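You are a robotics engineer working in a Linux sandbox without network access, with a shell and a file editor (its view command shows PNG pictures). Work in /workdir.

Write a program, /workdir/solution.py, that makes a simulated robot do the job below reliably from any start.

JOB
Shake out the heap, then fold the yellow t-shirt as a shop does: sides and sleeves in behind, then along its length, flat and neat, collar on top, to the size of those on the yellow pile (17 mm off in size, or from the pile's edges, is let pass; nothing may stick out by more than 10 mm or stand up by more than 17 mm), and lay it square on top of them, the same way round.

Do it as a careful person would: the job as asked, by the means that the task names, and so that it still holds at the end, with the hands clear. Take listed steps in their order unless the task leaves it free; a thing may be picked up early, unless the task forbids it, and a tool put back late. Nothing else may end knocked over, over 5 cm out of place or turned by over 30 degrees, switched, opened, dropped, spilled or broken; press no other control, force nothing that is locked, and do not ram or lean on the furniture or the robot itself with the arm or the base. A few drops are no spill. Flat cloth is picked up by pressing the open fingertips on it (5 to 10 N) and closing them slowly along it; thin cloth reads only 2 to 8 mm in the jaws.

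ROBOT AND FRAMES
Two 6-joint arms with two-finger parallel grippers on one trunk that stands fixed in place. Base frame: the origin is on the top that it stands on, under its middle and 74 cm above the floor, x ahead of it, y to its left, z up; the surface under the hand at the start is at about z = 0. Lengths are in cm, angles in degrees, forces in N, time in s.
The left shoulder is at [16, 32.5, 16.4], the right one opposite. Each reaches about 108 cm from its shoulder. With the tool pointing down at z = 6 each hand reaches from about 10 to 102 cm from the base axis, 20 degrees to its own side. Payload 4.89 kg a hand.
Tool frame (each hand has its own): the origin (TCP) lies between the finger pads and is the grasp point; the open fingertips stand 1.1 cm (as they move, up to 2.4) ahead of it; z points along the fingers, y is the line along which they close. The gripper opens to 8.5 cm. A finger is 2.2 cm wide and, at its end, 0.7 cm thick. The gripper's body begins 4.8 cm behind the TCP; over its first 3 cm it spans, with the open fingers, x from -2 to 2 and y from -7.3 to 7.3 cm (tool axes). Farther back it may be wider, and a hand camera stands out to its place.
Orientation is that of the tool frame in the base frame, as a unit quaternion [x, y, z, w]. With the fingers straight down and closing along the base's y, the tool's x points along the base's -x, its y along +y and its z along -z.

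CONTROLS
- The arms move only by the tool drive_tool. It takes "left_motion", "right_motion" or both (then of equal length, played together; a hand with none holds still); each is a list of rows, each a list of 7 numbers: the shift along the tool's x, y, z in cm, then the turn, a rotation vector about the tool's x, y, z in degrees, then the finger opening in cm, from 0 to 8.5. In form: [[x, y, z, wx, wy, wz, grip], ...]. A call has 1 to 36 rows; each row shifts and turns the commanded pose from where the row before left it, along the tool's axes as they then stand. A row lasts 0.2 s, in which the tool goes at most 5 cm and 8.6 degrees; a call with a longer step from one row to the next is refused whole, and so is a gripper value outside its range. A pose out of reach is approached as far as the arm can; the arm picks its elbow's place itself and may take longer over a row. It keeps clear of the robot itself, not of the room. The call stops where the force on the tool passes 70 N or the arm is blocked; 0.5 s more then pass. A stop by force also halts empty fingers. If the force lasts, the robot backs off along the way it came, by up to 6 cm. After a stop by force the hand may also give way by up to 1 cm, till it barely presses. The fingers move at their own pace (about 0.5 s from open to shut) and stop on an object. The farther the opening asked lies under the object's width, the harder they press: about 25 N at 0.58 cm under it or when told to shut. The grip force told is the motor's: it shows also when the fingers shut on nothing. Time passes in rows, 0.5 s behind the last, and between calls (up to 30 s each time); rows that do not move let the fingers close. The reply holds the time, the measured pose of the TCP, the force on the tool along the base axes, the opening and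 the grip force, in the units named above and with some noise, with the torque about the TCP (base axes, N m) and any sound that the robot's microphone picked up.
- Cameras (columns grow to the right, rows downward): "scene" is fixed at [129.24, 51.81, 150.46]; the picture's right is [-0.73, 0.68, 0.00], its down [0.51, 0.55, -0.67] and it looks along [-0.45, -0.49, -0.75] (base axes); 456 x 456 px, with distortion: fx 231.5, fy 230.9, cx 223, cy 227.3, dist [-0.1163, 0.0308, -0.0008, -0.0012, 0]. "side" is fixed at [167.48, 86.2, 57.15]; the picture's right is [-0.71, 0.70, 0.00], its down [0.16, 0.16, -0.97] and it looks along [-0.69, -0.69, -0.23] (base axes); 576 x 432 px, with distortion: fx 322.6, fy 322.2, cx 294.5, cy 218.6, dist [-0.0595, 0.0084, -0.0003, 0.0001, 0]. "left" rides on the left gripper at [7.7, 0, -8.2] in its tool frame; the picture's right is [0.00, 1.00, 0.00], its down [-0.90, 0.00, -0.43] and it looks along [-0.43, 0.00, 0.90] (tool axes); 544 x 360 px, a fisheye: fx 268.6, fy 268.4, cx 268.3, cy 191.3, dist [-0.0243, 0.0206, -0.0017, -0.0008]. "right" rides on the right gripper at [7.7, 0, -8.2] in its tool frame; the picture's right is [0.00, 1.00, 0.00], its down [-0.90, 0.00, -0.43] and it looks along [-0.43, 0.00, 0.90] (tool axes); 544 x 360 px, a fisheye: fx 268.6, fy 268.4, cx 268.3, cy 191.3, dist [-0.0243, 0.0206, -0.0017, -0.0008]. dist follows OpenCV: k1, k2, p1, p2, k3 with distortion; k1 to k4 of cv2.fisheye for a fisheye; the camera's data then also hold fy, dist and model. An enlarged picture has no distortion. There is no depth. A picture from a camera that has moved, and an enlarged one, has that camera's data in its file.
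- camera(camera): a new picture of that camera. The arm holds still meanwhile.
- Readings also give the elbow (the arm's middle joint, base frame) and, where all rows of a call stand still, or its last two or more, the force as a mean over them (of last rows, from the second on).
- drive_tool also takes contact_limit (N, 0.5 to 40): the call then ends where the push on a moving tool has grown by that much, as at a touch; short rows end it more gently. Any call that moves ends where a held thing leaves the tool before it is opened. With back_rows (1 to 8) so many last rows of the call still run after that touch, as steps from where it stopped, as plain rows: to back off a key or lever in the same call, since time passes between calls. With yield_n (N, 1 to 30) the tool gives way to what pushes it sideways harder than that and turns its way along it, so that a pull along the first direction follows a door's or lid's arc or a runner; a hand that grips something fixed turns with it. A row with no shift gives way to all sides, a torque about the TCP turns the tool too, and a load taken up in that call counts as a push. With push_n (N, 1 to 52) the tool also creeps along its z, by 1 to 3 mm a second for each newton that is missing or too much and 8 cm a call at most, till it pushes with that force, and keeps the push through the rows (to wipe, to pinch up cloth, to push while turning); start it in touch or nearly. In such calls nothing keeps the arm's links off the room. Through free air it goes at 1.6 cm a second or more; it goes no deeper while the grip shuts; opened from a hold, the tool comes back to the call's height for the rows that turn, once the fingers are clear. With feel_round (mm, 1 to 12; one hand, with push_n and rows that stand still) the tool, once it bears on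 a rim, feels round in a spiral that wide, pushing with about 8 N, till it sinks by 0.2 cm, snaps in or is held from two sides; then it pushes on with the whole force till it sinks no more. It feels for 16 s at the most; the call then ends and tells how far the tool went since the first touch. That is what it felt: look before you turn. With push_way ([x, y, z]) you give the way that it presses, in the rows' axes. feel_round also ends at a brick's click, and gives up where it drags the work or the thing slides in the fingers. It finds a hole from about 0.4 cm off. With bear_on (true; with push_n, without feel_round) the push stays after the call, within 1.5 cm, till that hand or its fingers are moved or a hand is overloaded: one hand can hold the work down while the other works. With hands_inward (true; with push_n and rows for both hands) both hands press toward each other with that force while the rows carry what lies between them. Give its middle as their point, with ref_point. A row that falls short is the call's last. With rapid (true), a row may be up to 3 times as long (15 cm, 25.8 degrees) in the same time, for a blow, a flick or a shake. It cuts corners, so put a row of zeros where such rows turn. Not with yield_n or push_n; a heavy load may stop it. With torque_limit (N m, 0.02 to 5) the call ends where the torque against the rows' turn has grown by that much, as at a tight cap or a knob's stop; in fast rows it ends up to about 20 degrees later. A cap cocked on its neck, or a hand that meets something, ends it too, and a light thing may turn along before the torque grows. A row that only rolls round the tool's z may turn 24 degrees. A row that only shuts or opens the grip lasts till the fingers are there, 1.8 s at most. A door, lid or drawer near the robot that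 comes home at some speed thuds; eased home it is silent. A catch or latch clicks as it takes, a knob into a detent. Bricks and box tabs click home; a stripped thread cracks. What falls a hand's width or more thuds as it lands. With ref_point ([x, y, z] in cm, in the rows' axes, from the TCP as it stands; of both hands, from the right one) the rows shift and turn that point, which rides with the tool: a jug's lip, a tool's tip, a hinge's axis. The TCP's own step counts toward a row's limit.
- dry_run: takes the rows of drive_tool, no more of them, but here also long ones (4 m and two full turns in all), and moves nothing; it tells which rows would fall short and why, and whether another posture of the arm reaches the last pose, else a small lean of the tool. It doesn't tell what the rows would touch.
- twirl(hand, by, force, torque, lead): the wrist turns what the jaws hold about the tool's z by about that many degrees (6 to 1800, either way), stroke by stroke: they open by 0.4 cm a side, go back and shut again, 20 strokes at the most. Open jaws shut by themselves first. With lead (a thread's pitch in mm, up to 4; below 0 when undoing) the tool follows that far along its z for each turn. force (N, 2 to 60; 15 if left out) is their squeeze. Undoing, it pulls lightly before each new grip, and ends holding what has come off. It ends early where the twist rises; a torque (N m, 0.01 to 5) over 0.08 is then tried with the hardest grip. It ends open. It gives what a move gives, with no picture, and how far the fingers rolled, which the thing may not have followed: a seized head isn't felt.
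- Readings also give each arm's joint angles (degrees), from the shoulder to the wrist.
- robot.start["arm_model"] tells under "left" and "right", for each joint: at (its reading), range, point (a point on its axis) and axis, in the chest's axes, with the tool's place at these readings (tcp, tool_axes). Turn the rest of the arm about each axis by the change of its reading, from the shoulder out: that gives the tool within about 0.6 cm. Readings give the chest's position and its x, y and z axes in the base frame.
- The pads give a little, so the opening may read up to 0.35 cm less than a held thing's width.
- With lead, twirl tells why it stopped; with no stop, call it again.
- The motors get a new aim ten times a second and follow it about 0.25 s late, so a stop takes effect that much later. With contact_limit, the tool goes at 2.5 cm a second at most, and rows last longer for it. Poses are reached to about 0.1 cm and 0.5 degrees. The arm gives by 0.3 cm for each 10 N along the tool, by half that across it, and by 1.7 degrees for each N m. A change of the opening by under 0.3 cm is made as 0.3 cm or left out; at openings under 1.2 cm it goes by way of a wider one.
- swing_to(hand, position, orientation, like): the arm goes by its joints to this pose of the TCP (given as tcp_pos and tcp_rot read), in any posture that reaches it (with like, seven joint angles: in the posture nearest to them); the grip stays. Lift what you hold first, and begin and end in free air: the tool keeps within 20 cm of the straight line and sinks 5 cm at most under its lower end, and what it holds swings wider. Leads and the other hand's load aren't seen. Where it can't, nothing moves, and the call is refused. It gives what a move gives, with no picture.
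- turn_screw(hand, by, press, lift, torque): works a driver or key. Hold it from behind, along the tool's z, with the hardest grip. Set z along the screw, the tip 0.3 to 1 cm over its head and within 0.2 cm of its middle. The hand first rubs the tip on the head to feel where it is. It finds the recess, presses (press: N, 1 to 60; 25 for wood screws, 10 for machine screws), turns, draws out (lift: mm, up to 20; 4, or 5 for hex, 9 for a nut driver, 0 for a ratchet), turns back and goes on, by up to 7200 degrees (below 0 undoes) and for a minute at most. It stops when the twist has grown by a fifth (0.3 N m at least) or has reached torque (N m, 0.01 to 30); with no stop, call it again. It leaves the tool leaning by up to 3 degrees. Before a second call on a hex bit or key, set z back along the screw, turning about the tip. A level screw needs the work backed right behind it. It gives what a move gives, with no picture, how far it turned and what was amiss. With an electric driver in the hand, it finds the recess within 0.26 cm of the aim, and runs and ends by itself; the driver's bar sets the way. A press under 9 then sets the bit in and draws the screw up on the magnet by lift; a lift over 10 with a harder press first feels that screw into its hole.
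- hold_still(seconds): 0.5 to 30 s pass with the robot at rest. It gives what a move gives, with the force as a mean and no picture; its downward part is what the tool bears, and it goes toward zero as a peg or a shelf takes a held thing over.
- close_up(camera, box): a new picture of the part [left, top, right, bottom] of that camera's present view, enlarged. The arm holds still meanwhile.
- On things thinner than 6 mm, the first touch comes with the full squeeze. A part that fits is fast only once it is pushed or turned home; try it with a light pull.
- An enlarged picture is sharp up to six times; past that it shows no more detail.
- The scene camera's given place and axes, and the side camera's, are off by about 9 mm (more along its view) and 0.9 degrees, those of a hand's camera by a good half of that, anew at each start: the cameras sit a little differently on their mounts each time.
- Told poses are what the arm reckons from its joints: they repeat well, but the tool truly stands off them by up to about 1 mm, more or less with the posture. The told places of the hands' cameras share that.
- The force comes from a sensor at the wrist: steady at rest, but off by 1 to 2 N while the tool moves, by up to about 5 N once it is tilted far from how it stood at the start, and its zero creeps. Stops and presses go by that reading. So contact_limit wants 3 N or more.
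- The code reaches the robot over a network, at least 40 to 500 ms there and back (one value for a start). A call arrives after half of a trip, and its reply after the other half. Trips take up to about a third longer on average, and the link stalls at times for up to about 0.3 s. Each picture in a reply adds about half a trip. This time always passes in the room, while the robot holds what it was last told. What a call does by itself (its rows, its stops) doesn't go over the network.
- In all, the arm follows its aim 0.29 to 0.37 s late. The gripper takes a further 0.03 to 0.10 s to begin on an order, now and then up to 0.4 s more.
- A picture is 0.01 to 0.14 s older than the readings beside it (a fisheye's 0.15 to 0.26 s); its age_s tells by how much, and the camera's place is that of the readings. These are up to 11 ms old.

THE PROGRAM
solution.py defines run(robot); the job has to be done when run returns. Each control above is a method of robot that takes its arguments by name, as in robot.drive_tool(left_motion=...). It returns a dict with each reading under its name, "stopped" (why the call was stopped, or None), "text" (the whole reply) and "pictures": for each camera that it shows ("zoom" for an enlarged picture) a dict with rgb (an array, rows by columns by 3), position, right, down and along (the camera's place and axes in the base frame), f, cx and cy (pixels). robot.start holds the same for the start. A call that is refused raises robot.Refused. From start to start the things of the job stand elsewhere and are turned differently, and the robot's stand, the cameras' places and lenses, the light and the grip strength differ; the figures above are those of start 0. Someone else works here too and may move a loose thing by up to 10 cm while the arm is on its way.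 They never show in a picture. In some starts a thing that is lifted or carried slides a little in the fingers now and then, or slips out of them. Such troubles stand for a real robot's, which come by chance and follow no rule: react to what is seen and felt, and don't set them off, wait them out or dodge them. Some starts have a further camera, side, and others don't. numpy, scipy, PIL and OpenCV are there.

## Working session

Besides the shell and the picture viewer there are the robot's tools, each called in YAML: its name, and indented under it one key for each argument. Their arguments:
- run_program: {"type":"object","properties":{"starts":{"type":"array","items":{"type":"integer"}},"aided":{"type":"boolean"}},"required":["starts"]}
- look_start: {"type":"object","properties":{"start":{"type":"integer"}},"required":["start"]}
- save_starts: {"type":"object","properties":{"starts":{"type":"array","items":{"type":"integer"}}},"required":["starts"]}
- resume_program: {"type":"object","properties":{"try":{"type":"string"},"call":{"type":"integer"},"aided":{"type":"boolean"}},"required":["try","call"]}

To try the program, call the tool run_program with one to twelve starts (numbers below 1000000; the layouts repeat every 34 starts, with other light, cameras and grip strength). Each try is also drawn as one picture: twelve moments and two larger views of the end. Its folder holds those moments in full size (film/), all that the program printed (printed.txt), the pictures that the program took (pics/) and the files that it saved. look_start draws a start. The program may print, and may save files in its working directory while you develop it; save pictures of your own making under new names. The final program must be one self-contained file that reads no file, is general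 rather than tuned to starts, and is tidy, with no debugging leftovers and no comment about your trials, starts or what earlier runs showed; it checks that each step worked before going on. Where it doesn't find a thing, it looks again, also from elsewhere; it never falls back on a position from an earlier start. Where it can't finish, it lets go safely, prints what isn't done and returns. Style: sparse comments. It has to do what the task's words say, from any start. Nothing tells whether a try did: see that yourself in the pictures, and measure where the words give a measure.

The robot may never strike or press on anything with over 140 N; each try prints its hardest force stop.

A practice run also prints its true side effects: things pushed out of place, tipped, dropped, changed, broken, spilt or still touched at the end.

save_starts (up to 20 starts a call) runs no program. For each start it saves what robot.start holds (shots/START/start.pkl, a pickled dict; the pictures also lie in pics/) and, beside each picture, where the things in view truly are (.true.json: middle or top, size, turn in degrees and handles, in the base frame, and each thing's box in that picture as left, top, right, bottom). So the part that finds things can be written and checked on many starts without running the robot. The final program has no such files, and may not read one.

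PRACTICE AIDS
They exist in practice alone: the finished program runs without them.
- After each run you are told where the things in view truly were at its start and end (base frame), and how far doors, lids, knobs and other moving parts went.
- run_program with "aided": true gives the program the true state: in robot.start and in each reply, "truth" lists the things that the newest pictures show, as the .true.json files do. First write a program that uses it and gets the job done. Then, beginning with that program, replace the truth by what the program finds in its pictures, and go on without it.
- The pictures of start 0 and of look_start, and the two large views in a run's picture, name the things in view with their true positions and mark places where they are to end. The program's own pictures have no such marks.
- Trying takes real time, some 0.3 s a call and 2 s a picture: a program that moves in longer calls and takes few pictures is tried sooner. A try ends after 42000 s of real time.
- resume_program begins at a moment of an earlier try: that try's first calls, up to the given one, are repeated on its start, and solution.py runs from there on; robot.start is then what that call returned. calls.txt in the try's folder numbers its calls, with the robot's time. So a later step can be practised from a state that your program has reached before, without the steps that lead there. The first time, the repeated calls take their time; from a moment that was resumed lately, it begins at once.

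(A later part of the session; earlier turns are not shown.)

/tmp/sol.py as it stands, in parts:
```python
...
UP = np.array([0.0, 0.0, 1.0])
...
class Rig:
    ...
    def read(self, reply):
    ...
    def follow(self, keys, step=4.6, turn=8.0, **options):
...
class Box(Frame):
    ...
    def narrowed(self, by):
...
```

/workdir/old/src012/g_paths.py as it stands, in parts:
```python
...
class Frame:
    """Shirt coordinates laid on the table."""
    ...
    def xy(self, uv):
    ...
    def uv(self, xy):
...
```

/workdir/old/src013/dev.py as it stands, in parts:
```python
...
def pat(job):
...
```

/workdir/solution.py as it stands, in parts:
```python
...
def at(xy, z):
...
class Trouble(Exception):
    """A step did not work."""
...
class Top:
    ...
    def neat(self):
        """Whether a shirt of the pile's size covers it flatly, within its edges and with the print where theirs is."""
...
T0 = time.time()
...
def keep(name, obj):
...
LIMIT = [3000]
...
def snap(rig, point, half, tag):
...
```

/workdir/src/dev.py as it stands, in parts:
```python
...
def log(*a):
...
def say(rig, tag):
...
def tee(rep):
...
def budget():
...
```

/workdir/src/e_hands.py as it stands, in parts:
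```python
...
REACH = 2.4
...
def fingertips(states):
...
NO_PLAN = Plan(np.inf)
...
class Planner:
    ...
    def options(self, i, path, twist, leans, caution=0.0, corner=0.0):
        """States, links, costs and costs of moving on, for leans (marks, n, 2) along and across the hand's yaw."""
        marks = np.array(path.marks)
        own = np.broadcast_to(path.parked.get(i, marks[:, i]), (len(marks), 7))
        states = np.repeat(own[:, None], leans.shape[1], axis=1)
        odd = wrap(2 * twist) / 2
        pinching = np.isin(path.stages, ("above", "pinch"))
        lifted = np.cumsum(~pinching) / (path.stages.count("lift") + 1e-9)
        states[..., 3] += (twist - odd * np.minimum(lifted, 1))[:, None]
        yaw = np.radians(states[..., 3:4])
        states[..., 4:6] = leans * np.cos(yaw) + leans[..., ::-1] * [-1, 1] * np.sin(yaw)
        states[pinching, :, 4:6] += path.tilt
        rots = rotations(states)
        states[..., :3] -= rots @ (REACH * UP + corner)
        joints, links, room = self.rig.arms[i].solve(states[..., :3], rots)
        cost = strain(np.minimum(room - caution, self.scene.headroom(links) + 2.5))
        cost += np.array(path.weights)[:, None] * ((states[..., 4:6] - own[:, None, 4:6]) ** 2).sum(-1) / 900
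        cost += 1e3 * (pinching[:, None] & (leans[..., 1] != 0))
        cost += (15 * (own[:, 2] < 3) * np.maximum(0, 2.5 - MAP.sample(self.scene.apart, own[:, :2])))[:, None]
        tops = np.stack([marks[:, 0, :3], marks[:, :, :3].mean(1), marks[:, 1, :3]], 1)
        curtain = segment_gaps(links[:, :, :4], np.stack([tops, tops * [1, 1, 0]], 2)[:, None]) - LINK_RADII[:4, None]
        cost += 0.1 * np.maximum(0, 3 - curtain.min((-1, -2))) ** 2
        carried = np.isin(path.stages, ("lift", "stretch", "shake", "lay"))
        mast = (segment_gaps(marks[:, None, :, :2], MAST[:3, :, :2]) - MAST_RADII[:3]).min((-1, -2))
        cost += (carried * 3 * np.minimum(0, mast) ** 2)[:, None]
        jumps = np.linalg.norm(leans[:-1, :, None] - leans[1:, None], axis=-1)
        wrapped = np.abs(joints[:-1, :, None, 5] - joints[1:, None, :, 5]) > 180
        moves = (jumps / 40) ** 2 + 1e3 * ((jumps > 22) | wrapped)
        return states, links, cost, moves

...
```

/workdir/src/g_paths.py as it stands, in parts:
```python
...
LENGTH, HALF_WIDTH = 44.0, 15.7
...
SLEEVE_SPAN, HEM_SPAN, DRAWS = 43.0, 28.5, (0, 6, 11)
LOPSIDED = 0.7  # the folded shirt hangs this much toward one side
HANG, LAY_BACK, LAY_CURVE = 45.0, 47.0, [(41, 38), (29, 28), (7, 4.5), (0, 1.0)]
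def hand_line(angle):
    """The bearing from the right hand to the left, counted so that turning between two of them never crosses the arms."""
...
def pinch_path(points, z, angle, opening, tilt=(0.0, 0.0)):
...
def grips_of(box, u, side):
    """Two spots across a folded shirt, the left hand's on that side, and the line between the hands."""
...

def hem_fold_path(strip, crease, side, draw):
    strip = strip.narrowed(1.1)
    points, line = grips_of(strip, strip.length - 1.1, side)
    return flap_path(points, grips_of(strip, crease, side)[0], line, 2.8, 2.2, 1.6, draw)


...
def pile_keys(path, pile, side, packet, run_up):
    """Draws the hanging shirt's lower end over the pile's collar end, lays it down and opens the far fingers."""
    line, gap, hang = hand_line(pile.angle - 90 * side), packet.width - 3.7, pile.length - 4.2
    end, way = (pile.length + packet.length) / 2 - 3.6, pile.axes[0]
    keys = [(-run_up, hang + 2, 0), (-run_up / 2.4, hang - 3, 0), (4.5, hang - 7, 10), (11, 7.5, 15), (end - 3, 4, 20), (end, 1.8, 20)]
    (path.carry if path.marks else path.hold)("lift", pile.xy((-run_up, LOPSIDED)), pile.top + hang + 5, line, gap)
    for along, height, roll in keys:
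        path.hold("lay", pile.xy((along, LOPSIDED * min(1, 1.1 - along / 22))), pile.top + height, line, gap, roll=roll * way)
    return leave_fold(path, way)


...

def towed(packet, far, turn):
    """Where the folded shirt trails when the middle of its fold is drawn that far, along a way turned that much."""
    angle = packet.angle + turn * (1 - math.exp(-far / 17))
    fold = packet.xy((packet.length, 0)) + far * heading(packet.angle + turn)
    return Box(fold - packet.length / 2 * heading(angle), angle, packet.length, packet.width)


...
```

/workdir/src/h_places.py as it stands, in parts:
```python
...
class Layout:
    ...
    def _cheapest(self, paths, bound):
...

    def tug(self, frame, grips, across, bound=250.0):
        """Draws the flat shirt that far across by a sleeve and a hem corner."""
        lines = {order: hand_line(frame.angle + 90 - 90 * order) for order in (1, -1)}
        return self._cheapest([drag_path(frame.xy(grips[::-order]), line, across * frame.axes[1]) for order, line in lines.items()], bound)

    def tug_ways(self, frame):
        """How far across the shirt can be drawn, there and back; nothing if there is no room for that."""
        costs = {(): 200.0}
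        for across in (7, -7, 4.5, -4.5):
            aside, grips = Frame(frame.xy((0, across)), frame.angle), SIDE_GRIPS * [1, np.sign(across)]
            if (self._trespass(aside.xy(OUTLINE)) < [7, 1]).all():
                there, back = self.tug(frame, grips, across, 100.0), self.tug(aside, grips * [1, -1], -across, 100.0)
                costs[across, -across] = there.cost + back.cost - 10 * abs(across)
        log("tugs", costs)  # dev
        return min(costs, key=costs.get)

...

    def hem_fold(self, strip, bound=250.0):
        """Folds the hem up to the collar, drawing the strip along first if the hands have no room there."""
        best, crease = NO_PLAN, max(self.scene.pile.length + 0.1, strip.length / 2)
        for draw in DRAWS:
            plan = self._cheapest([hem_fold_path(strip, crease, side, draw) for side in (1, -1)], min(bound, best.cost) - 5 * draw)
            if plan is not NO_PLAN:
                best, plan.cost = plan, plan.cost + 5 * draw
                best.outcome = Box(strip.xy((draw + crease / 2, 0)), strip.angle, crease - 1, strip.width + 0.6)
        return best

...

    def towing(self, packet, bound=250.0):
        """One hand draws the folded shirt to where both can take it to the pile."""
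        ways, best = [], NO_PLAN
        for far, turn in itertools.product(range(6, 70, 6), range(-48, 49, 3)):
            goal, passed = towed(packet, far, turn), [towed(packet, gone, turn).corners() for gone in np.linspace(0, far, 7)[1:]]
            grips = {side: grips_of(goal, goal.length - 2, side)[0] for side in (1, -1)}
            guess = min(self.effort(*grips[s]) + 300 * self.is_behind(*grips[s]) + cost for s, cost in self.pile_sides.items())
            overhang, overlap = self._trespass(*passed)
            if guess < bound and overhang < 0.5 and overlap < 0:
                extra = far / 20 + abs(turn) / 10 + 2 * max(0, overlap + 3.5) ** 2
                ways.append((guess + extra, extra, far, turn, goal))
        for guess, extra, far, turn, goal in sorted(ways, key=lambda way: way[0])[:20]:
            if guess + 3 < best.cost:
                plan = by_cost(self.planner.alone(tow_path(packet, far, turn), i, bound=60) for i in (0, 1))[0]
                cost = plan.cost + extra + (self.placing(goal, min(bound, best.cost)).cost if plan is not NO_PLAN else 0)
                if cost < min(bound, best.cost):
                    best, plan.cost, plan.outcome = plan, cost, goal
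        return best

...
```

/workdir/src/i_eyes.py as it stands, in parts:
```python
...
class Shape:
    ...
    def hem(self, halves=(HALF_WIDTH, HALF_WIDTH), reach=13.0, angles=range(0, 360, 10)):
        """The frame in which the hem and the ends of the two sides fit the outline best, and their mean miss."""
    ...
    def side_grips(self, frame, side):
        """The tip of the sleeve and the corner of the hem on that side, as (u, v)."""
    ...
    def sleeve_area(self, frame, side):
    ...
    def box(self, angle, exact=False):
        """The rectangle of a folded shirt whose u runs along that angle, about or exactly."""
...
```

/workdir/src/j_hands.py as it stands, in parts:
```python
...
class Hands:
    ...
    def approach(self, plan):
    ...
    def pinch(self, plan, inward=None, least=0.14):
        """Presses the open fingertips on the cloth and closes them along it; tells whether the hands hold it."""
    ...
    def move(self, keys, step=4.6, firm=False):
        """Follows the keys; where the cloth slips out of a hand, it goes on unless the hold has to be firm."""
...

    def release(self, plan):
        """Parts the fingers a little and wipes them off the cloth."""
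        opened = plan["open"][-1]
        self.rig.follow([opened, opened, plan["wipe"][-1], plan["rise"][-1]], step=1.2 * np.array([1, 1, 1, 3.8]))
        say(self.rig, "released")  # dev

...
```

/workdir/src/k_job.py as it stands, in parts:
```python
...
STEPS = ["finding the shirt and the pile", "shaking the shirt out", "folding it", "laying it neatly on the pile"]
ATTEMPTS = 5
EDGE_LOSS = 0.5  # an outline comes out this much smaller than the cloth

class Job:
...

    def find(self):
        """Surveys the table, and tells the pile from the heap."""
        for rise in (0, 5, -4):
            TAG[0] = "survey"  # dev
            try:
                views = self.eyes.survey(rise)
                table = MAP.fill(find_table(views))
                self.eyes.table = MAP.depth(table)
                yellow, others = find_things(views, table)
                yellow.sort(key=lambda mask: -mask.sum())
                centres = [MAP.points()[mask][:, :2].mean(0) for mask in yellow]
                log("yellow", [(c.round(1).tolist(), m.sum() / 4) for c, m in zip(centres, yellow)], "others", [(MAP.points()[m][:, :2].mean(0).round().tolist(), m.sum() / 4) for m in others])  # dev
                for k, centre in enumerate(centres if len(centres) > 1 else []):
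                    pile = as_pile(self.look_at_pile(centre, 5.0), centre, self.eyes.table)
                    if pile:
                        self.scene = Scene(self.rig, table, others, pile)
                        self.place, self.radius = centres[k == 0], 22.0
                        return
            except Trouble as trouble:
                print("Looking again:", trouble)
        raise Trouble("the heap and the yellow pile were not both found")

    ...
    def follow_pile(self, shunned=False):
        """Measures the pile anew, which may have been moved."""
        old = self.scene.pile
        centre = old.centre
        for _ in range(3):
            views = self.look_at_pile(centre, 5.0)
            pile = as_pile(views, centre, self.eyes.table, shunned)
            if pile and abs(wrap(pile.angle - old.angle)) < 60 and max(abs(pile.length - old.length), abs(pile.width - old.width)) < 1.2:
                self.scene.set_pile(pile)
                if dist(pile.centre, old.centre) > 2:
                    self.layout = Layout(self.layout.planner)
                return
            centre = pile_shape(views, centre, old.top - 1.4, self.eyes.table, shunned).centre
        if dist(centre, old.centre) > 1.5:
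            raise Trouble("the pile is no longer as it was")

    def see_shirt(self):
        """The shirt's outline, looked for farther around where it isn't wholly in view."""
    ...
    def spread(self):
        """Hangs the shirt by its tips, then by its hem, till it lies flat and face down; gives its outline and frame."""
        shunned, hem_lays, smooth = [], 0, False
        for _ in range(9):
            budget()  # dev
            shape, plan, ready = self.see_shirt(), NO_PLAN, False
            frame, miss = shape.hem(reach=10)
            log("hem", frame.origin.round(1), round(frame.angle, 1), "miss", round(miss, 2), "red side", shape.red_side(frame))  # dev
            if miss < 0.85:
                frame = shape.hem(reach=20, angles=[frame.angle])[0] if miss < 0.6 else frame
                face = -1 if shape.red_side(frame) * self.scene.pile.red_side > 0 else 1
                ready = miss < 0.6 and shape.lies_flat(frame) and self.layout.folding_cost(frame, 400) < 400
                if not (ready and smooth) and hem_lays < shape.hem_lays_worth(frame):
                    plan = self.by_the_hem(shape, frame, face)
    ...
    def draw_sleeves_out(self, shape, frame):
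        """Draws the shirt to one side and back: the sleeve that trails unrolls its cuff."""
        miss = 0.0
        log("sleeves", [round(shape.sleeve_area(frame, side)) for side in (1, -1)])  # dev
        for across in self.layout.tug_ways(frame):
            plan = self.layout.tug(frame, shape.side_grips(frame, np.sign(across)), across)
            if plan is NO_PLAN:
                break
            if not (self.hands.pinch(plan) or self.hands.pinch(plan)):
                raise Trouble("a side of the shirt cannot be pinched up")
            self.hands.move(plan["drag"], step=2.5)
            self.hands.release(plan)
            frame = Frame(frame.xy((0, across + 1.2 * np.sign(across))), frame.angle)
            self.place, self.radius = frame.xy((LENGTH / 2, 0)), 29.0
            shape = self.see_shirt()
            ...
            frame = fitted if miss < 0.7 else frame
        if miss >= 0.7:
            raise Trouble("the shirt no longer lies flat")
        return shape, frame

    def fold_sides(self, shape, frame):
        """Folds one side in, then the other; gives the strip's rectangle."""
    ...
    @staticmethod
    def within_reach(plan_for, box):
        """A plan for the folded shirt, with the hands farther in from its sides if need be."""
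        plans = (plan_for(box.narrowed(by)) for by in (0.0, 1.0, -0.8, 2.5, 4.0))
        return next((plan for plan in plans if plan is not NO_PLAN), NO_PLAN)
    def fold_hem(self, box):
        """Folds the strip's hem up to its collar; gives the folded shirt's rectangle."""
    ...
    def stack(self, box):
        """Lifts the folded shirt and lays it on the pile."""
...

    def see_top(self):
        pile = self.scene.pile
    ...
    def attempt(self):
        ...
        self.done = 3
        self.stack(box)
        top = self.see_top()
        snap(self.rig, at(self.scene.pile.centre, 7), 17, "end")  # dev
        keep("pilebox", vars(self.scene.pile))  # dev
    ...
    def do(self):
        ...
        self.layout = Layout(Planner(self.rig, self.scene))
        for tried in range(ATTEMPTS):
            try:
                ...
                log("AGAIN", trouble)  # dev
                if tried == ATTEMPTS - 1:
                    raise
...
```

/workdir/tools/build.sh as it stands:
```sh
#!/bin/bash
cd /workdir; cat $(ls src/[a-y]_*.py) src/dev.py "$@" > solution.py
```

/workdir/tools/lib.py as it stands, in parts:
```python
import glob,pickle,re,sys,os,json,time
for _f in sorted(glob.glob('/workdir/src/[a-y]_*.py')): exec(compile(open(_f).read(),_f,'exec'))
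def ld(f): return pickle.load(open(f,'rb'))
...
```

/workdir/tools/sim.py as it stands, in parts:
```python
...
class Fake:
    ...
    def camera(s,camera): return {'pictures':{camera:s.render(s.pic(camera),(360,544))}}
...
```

```bash
cd /workdir; for s in 0 1 11 19 2 26 9; do sed -n '/^pat/,$p' runs/016_start$s/log.txt | grep -E "^(pat|press)" | cut -c1-150; done; sed -n 120,140p tools/sim.py; cat /tmp/allfake.sh
```

```text
pat 0.01555555555555555 [19.8  0.8]
press [0.  0.7] t=452.8 real=5785 l:[52.49, 43.15, 14.67] F[-0.6, 0.0, 1.3] w3.05 r:[39.54, 32.34, 8.67] F[0.2, -0.1, 0.5] w3.0 
press [0.1 0. ] t=454.0 real=5808 l:[52.48, 43.14, 14.68] F[-0.6, 0.1, 1.4] w3.05 r:[39.53, 32.33, 8.34] F[-0.8, -0.1, -0.2] w3.0 
press [0.3 0.9] t=455.2 real=5831 l:[52.48, 43.14, 14.68] F[-0.8, 0.0, 1.6] w3.05 r:[39.47, 32.4, 8.09] F[0.5, -1.0, 0.7] w3.0 
press [0.2 3.2] t=456.4 real=5854 l:[52.48, 43.14, 14.68] F[-0.7, 0.1, 1.5] w3.05 r:[39.47, 32.39, 7.92] F[0.4, -0.9, 3.0] w3.0 
press [0.2 3.8] t=457.6 real=5883 l:[52.48, 43.14, 14.68] F[-0.5, -0.1, 1.5] w3.05 r:[39.47, 32.4, 7.91] F[0.3, -1.2, 3.6] w3.0 
press [0.5 4.1] t=458.9 real=5921 l:[52.48, 43.14, 14.68] F[-0.6, 0.0, 1.8] w3.05 r:[39.47, 32.4, 7.91] F[0.4, -0.9, 3.9] w3.0 
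pat 0.015555555555555559 [10.   3.3]
press [ 2.5 -0.2] t=426.3 real=5372 l:[41.49, 36.5, 8.74] F[-0.2, -0.7, 3.3] w2.99 r:[37.51, 19.98, 14.67] F[-0.5, 0.0, 0.3] w2.99 
press [ 2.8 -0.5] t=427.4 real=5400 l:[41.46, 36.52, 8.59] F[-0.5, -0.4, 3.6] w3.04 r:[37.5, 19.98, 14.68] F[-0.6, 0.1, 0.0] w2.99 
press [3.2 0. ] t=428.4 real=5430 l:[41.47, 36.51, 8.5] F[-0.6, -0.6, 4.0] w3.04 r:[37.5, 19.98, 14.67] F[-0.5, 0.0, 0.5] w2.99 
press [ 4.6 -0.3] t=429.4 real=5459 l:[41.48, 36.5, 8.42] F[-0.7, -0.8, 5.4] w3.04 r:[37.5, 19.98, 14.68] F[-0.5, -0.1, 0.2] w2.99 
pat 3.559351482872321 [11.4  1. ]
press [0.4 2.8] t=460.1 real=5461 l:[32.12, -33.6, 14.7] F[0.9, -0.7, 0.9] w3.01 r:[33.71, -50.52, 8.73] F[1.0, -0.5, 3.3] w3.04 
press [0.3 3. ] t=461.4 real=5502 l:[32.13, -33.59, 14.72] F[0.8, -0.8, 0.8] w3.01 r:[33.71, -50.5, 8.6] F[1.0, -1.0, 3.5] w3.04 
press [0.4 3.9] t=462.7 real=5546 l:[32.13, -33.59, 14.72] F[1.0, -0.7, 0.9] w3.01 r:[33.77, -50.59, 8.5] F[1.0, 0.1, 4.4] w3.04 
press [0.4 5.2] t=464.1 real=5616 l:[32.13, -33.59, 14.72] F[1.0, -0.8, 0.9] w3.01 r:[33.77, -50.59, 8.45] F[0.8, 0.4, 5.7] w3.04 
pat 0.16730447791073824 [10.4 -0.4]
press [0.3 3. ] t=370.2 real=4969 l:[55.75, -31.02, 14.63] F[0.5, -1.6, 1.0] w2.95 r:[48.14, -46.36, 8.72] F[0.1, -0.9, 2.9] w3.04 
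press [0.4 4. ] t=371.2 real=5015 l:[55.75, -31.02, 14.63] F[0.7, -1.5, 1.1] w2.95 r:[48.15, -46.36, 8.63] F[-0.1, -1.2, 3.9] w3.04 
pat 0.015555555555555566 [ 9.3 -3.5]
press [-0.2  2.3] t=419.9 real=5071 l:[35.08, -26.66, 14.58] F[-0.2, -0.2, -0.2] w3.0 r:[35.15, -43.68, 8.66] F[0.1, 0.5, 2.1] w2.96 
press [-0.4  3.6] t=421.1 real=5113 l:[35.08, -26.66, 14.59] F[0.0, 0.0, -0.4] w3.0 r:[35.16, -43.7, 8.57] F[0.3, 0.9, 3.4] w2.96 
press [-0.5  3.9] t=422.2 real=5164 l:[35.08, -26.66, 14.59] F[-0.1, -0.4, -0.5] w3.0 r:[35.16, -43.7, 8.5] F[0.1, 1.0, 3.7] w2.96 
press [-0.3  4.9] t=423.4 real=5224 l:[35.08, -26.66, 14.59] F[0.1, 0.0, -0.3] w3.0 r:[35.17, -43.71, 8.46] F[-0.1, 0.9, 4.7] w2.96 
pat 0.015555555555555555 [10.3 -4.6]
press [2.8 0.8] t=434.4 real=5539 l:[39.78, 28.28, 8.71] F[-0.1, 0.4, 2.9] w3.04 r:[34.2, 12.12, 14.64] F[0.6, 0.7, 0.3] w2.97 
press [2.6 0.9] t=435.3 real=5588 l:[39.81, 28.29, 8.63] F[0.0, -0.2, 2.7] w3.04 r:[34.2, 12.11, 14.65] F[0.7, 0.7, 0.4] w2.97 
press [4.4 0.6] t=436.2 real=5626 l:[39.84, 28.32, 8.49] F[-0.1, 0.9, 4.5] w3.04 r:[34.2, 12.11, 14.65] F[0.4, 0.7, 0.1] w2.97 
pat 0.39429508264934404 [12.5 -3.7]
press [2.1 0.1] t=471.9 real=5813 l:[39.18, -42.6, 8.66] F[0.9, 0.0, 2.5] w2.97 r:[48.41, -56.96, 14.57] F[0.6, -0.2, 1.2] w3.05 
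press [2.7 0.1] t=473.2 real=5838 l:[39.21, -42.58, 8.61] F[0.7, -0.2, 3.1] w2.97 r:[48.4, -56.96, 14.57] F[0.4, -0.2, 1.2] w3.05 
press [4.6 0.1] t=474.4 real=5870 l:[39.23, -42.61, 8.52] F[0.6, 0.1, 5.0] w3.0 r:[48.4, -56.96, 14.57] F[0.5, -0.3, 1.2] w3.05 
    os.makedirs('/tmp/fk',exist_ok=True); os.chdir('/tmp/fk')
    for i in sys.argv[1:]:
        print('== start',i); t=time.time(); f=Fake(int(i))
        try: G['run'](f)
        except Exception: traceback.print_exc()
        print('== end',i,f.kind,'clock %.0f awake %.0f minroom %.1f cpu %.0f'%(f.cur['clock'],f.awake,f.minroom,time.time()-t),flush=True)
#!/bin/bash
# usage: allfake.sh SOL starts...
export OMP_NUM_THREADS=1 SOL=$1; shift; cd /workdir; mkdir -p /tmp/fake
printf "%s\n" "$@" | xargs -P 2 -I{} sh -c 'timeout 2400 python tools/sim.py {} > /tmp/fake/{}.txt 2>&1'
```

```bash
cd /workdir; python3 - <<'E'
def edit(p,*pairs):
    p='/workdir/src/'+p; t=open(p).read()
    for a,b in pairs:
        assert t.count(a)==1,(p,a,t.count(a)); t=t.replace(a,b)
    open(p,'w').write(t)
edit('e_hands.py',("""        states[..., :3] -= rots @ (REACH * UP + corner)
""","""        states[..., :3] -= rots @ (REACH * UP + corner)
        skimming = ~pinching & (own[:, 2] < 1.3)
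        states[skimming, :, 2] += np.maximum(0, 1.3 * np.linalg.norm(rots[skimming, :, 2, :2], axis=-1) - 0.55)
"""))
edit('g_paths.py',("""def hem_fold_path(strip, crease, side, draw):
    strip = strip.narrowed(1.1)
    points, line = grips_of(strip, strip.length - 1.1, side)
""","""def hem_fold_path(strip, crease, side, draw, depth):
    strip = strip.narrowed(1.1)
    points, line = grips_of(strip, strip.length - depth, side)
"""),("packet.length) / 2 - 3.6,","packet.length) / 2 - 3.5,"),
("""def towed(packet, far, turn):""","""def pat_path(pile, side, along, across, opening):
    points = pile.xy([(along, side * across), (along, -side * across)])
    return pinch_path(points, pile.top + 0.7, hand_line(pile.angle + 90 * side), opening)


def towed(packet, far, turn):"""),
("""LOPSIDED = 0.7""","""PATS = [(10.5, 4.5, 4.5), (19.0, 6.6, 3.0)]  # along the pile, across it, finger opening
LOPSIDED = 0.7"""))
edit('h_places.py',('''    def tug(self, frame, grips, across, bound=250.0):
        """Draws the flat shirt that far across by a sleeve and a hem corner."""''','''    def tug(self, frame, grips, shift, bound=250.0):
        """Shifts the flat shirt by a sleeve and a hem corner."""'''),
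("line, across * frame.axes[1]) for order","line, shift @ frame.axes) for order"),
('''    def tug_ways(self, frame):
        """How far across the shirt can be drawn, there and back; nothing if there is no room for that."""
        costs = {(): 200.0}''','''    def tug_reach(self, frame):
        """How far across there is room to draw the shirt, and to draw it back."""
        costs = {0: 200.0}'''),
("""                there, back = self.tug(frame, grips, across, 100.0), self.tug(aside, grips * [1, -1], -across, 100.0)
                costs[across, -across] =""","""                there, back = self.tug(frame, grips, (0, across), 100.0), self.tug(aside, grips * [1, -1], (0, -across), 100.0)
                costs[across] ="""),
("def hem_fold(self, strip, bound=250.0):","def hem_fold(self, strip, bound=250.0, depth=1.1):"),
("self.scene.pile.length + 0.1,","self.scene.pile.length + 0.5,"),
("hem_fold_path(strip, crease, side, draw) for","hem_fold_path(strip, crease, side, draw, depth) for"),
('''    def towing(self''','''    def patting(self, spot):
        return self._cheapest([pat_path(self.scene.pile, side, *spot) for side in (1, -1)], 150.0)

    def towing(self'''))
edit('j_hands.py',('''    def release(self, plan):''','''    def pat(self, plan):
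        """Presses the cloth flat with the open fingertips."""
        self.approach(plan)
        above, goal = plan["above"][0], plan["pinch"][0]
        goal[:, 6] = above[:, 6]
        self.rig.follow([goal], contact_limit=10)
        say(self.rig, "patted")  # dev
        self.rig.follow([above], step=2)

    def release(self, plan):'''))
t=open('/workdir/src/k_job.py').read()
a=t.index("        miss = 0.0\n"); b=t.index("        if miss >= 0.7:")
edit('k_job.py',(t[a:b],'''        home, across, middle, miss = frame, self.layout.tug_reach(frame), np.array([LENGTH / 2, 0]), 0.0
        tugs = [(np.sign(across), across), (-np.sign(across), 0)] if across else []
        log("sleeves", [round(shape.sleeve_area(frame, side)) for side in (1, -1)])  # dev
        for _ in range(4):
            if not tugs:
                break
            side, goal = tugs[0]
            along, aside = [-0.8, goal] - 0.85 * (home.uv(frame.xy(middle)) - middle)
            shift = np.clip([along, side * aside], [-2, 3], [1, 8]) * [1, side]
            plan = self.layout.tug(frame, shape.side_grips(frame, side), shift)
            if plan is NO_PLAN:
                break
            log("tug", shift.round(1), round(plan.cost, 1))  # dev
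            if self.hands.pinch(plan):
                self.hands.move(plan["drag"], step=2.5)
                self.hands.release(plan)
                frame, tugs = Frame(frame.xy(shift + [0, side]), frame.angle), tugs[1:]
            self.place, self.radius = frame.xy(middle), 29.0
            shape = self.see_shirt()
            fitted, miss = shape.hem(reach=20, angles=[frame.angle])
            log("sleeves", [round(shape.sleeve_area(fitted, side)) for side in (1, -1)], fitted.origin.round(1), round(fitted.angle, 1), round(miss, 2), "expected", frame.origin.round(1), "off", (home.uv(fitted.xy(middle)) - middle).round(1))  # dev
            frame = fitted if miss < 0.7 else frame
'''),
("""        for _ in range(3):
            plan = self.within_reach(self.layout.hem_fold, box)
""","""        for depth in (1.1, 2.4, 1.1, 3.0):
            plan = self.within_reach(self.layout.hem_fold, box, depth=depth)
"""),
("def within_reach(plan_for, box):","def within_reach(plan_for, box, **options):"),
("plan_for(box.narrowed(by)) for","plan_for(box.narrowed(by), **options) for"),
('''    def see_top(self):''','''    def flatten(self):
        for spot in PATS:
            truth_now(self.rig, "before pat %s" % (spot,))  # dev
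            plan = self.layout.patting(spot)
            log("pat", spot, plan.cost)  # dev
            if plan is not NO_PLAN:
                self.hands.pat(plan)

    def see_top(self):'''),
("""        self.stack(box)
""","""        self.stack(box)
        self.flatten()
"""),
("""ATTEMPTS = 5
""","""PATIENCE = 1600  # seconds after which nothing is begun anew
"""),
("""        for _ in range(9):
            budget()  # dev
""","""        while self.has_time():
            budget()  # dev
"""),
("""    def find(self):""","""    def has_time(self):
        return self.rig.reply["clock"] < PATIENCE

    def find(self):"""),
("for tried in range(ATTEMPTS):","for tried in itertools.count():"),
("if tried == ATTEMPTS - 1:","if tried == 7 or not self.has_time():"))
open('/workdir/src/dev.py','a').write('''
def truth_now(rig, tag):
    if not hasattr(rig.robot, "dry_run"): return
    t = tee(rig.robot.camera(camera="scene"))
    if t: log("TRUTH", tag, t["top_z"], t["centre"], t["corners"], t["neck"])
''')
E
grep -n "self.done\b" src/k_job.py; sed -n '/def spread/,/def by_the_hem/p' src/k_job.py | grep -v "# dev"
```

```text
14:        self.done, self.layout = 0, None
308:        self.done = 1
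310:        self.done = 2
312:        self.done = 3
    def spread(self):
        """Hangs the shirt by its tips, then by its hem, till it lies flat and face down; gives its outline and frame."""
        shunned, hem_lays, smooth = [], 0, False
        while self.has_time():
            shape, plan, ready = self.see_shirt(), NO_PLAN, False
            frame, miss = shape.hem(reach=10)
            if miss < 0.85:
                frame = shape.hem(reach=20, angles=[frame.angle])[0] if miss < 0.6 else frame
                face = -1 if shape.red_side(frame) * self.scene.pile.red_side > 0 else 1
                ready = miss < 0.6 and shape.lies_flat(frame) and self.layout.folding_cost(frame, 400) < 400
                if not (ready and smooth) and hem_lays < shape.hem_lays_worth(frame):
                    plan = self.by_the_hem(shape, frame, face)
            by_hem = plan is not NO_PLAN
            if ready and not by_hem:
                return shape, frame
            if not by_hem:
                plan = self.by_the_tips(shape, shunned)
            hem_lays, smooth, by_tips = hem_lays + 1 if by_hem else 0, False, plan.used.all() and not by_hem
            if self.hands.pinch(plan):
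                self.expect(plan.outcome, 13 if by_tips else 20)
                plan.outcome.cost += 2 if by_hem else 8  # a lay that is needed again is then made elsewhere
                self.hands.lay_out(plan, by_hem)
                smooth, self.layout.missed = by_hem and face > 0, []
                shunned = fingertips(plan["lay"][-1])[:, :2] if by_tips else []
            else:
                self.layout.missed.append(fingertips(plan["pinch"][0])[:, :2])
                shunned = self.layout.missed[-1] if by_tips and not len(shunned) else []
        raise Trouble("the shirt does not come to lie flat")

    def by_the_hem(self, shape, frame, face):
```

```bash
cd /workdir; python3 - <<'E'
def edit(p,*pairs):
    p='/workdir/src/'+p; t=open(p).read()
    for a,b in pairs:
        assert t.count(a)==1,(p,a,t.count(a)); t=t.replace(a,b)
    open(p,'w').write(t)
edit('k_job.py',('''    def has_time(self):
        return self.rig.reply["clock"] < PATIENCE''','''    def has_time(self, needed=0):
        return self.rig.reply["clock"] + needed < PATIENCE'''),("or not self.has_time():","or not self.has_time(350):"))
E
cat > exp/v19.py <<'E'


def attempt(self):
    self.done = 1
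    shape, frame = self.draw_sleeves_out(*self.spread())
    self.done = 2
    box = self.fold_hem(self.fold_sides(shape, frame))
    self.done = 3
    self.stack(box)
    snap(self.rig, at(self.scene.pile.centre, 7), 17, "laid")
    self.flatten()
    truth_now(self.rig, "patted")
    top = self.see_top()
    snap(self.rig, at(self.scene.pile.centre, 7), 17, "end")
    keep("pilebox", vars(self.scene.pile))
    if not top.neat():
        raise Trouble("the shirt does not lie neatly on the pile")
    if time.time() - T0 < 7300:
        for spot in [(14.5, 6.0, 4.0), (7.0, 6.0, 3.5), (20.0, 4.5, 2.5)]:
            plan = self.layout.patting(spot)
            if plan is not NO_PLAN:
                self.hands.pat(plan)
                truth_now(self.rig, "extra %s" % (spot,))
        self.see_top().neat()


Job.attempt = attempt
LIMIT[0] = 5200
E
tools/build.sh; (cat solution.py; echo "LIMIT[0]=1e9") > /tmp/s19.py; time /tmp/allfake.sh /tmp/s19.py 0 2 6 12; for s in 0 2 6 12; do grep -E "^(==|tug |pat|AGAIN|TROUBLE|Trace|top cov|sleeves.*off)|Error" /tmp/fake/$s.txt | cut -c1-140; done
```

```text
== start 0
tug [-0.8  7. ] 0.2
sleeves [10, 57] [50.7 13.1] 240.1 0.27 expected [51.  13.8] off [-0.1  8.1]
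tug [-0.8 -6.9] 2.2
sleeves [59, 58] [43.8 17. ] 239.9 0.03 expected [44.2 17.7] off [-0.   0.1]
pat (10.5, 4.5, 4.5) inf
pat (19.0, 6.6, 3.0) 0.4419444444444445
top covered 1.00 peak 2.40 jut 0.16 [18.5 22.5] print [-1.56 -0.06] [([36.2, 37.2], np.float64(25.0))]
== end 0 done clock 227 awake 41 minroom 3.2 cpu 108
== start 2
tug [-0.8 -4.5] 24.2
sleeves [58, 58] [ 15.1 -10.7] 360.0 0.0 expected [ 14.2 -10.5] off [ 0.1 -5.7]
tug [-0.9  4.8] 0.8
sleeves [58, 58] [15.  -4.7] 360.1 0.04 expected [14.2 -4.9] off [0.1 0.3]
pat (10.5, 4.5, 4.5) 0.9444802777435184
pat (19.0, 6.6, 3.0) inf
top covered 1.00 peak 2.41 jut 0.25 [18.4 22.8] print [-0.87 -0.18] [([29.6, -48.6], np.float64(20.6))]
== end 2 done clock 220 awake 41 minroom 2.6 cpu 127
== start 6
tug [-0.8  7. ] 0.1
sleeves [25, 59] [50.8 15.5] 240.1 0.13 expected [51.1 16.2] off [0.  8.2]
tug [-0.8 -6.9] 3.0
sleeves [59, 57] [43.7 19.5] 240.2 0.04 expected [44.3 20.1] off [0.  0.1]
pat (10.5, 4.5, 4.5) inf
pat (19.0, 6.6, 3.0) 1.7114697066190712
top covered 1.00 peak 2.41 jut -0.01 [18.7 22.6] print [-1.31 -0.34] [([37.3, 41.2], np.float64(26.3))]
== end 6 done clock 217 awake 43 minroom 4.0 cpu 136
== start 12
tug [-0.8  7. ] 7.5
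sleeves [60, 59] [-48.   35.8] 330.1 0.04 expected [-48.7  36.1] off [-0.   8.2]
tug [-0.8 -6.9] 22.0
sleeves [59, 60] [-52.   28.8] 330.1 0.05 expected [-52.6  29.3] off [-0.  0.]
pat (10.5, 4.5, 4.5) 0.11681933019471831
pat (19.0, 6.6, 3.0) 0.643810285878797
top covered 1.00 peak 2.40 jut -0.12 [18.4 22.3] print [-1.42 -0.04] [([20.8, -11.3], np.float64(26.1))]
== end 12 done clock 303 awake 54 minroom 3.1 cpu 279
real	6m47.193s
user	10m41.845s
sys	0m4.689s
```

```bash
cd /workdir; ls; wc -l src/*; cat tools/build.sh; cat exp/v19.py
```

```text
exp
old
pics
runs
shots
solution.py
src
start0
tools
view
    48 src/a_head.py
    82 src/b_kin.py
   182 src/c_rig.py
   179 src/d_view.py
    45 src/dev.py
   192 src/e_hands.py
   141 src/f_scene.py
   161 src/g_paths.py
   288 src/h_places.py
   295 src/i_eyes.py
   172 src/j_hands.py
   351 src/k_job.py
  2136 total
#!/bin/bash
cd /workdir; cat $(ls src/[a-y]_*.py) src/dev.py "$@" > solution.py


def attempt(self):
    self.done = 1
    shape, frame = self.draw_sleeves_out(*self.spread())
    self.done = 2
    box = self.fold_hem(self.fold_sides(shape, frame))
    self.done = 3
    self.stack(box)
    snap(self.rig, at(self.scene.pile.centre, 7), 17, "laid")
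    self.flatten()
    truth_now(self.rig, "patted")
    top = self.see_top()
    snap(self.rig, at(self.scene.pile.centre, 7), 17, "end")
    keep("pilebox", vars(self.scene.pile))
    if not top.neat():
        raise Trouble("the shirt does not lie neatly on the pile")
    if time.time() - T0 < 7300:
        for spot in [(14.5, 6.0, 4.0), (7.0, 6.0, 3.5), (20.0, 4.5, 2.5)]:
            plan = self.layout.patting(spot)
            if plan is not NO_PLAN:
                self.hands.pat(plan)
                truth_now(self.rig, "extra %s" % (spot,))
        self.see_top().neat()


Job.attempt = attempt
LIMIT[0] = 5200
```

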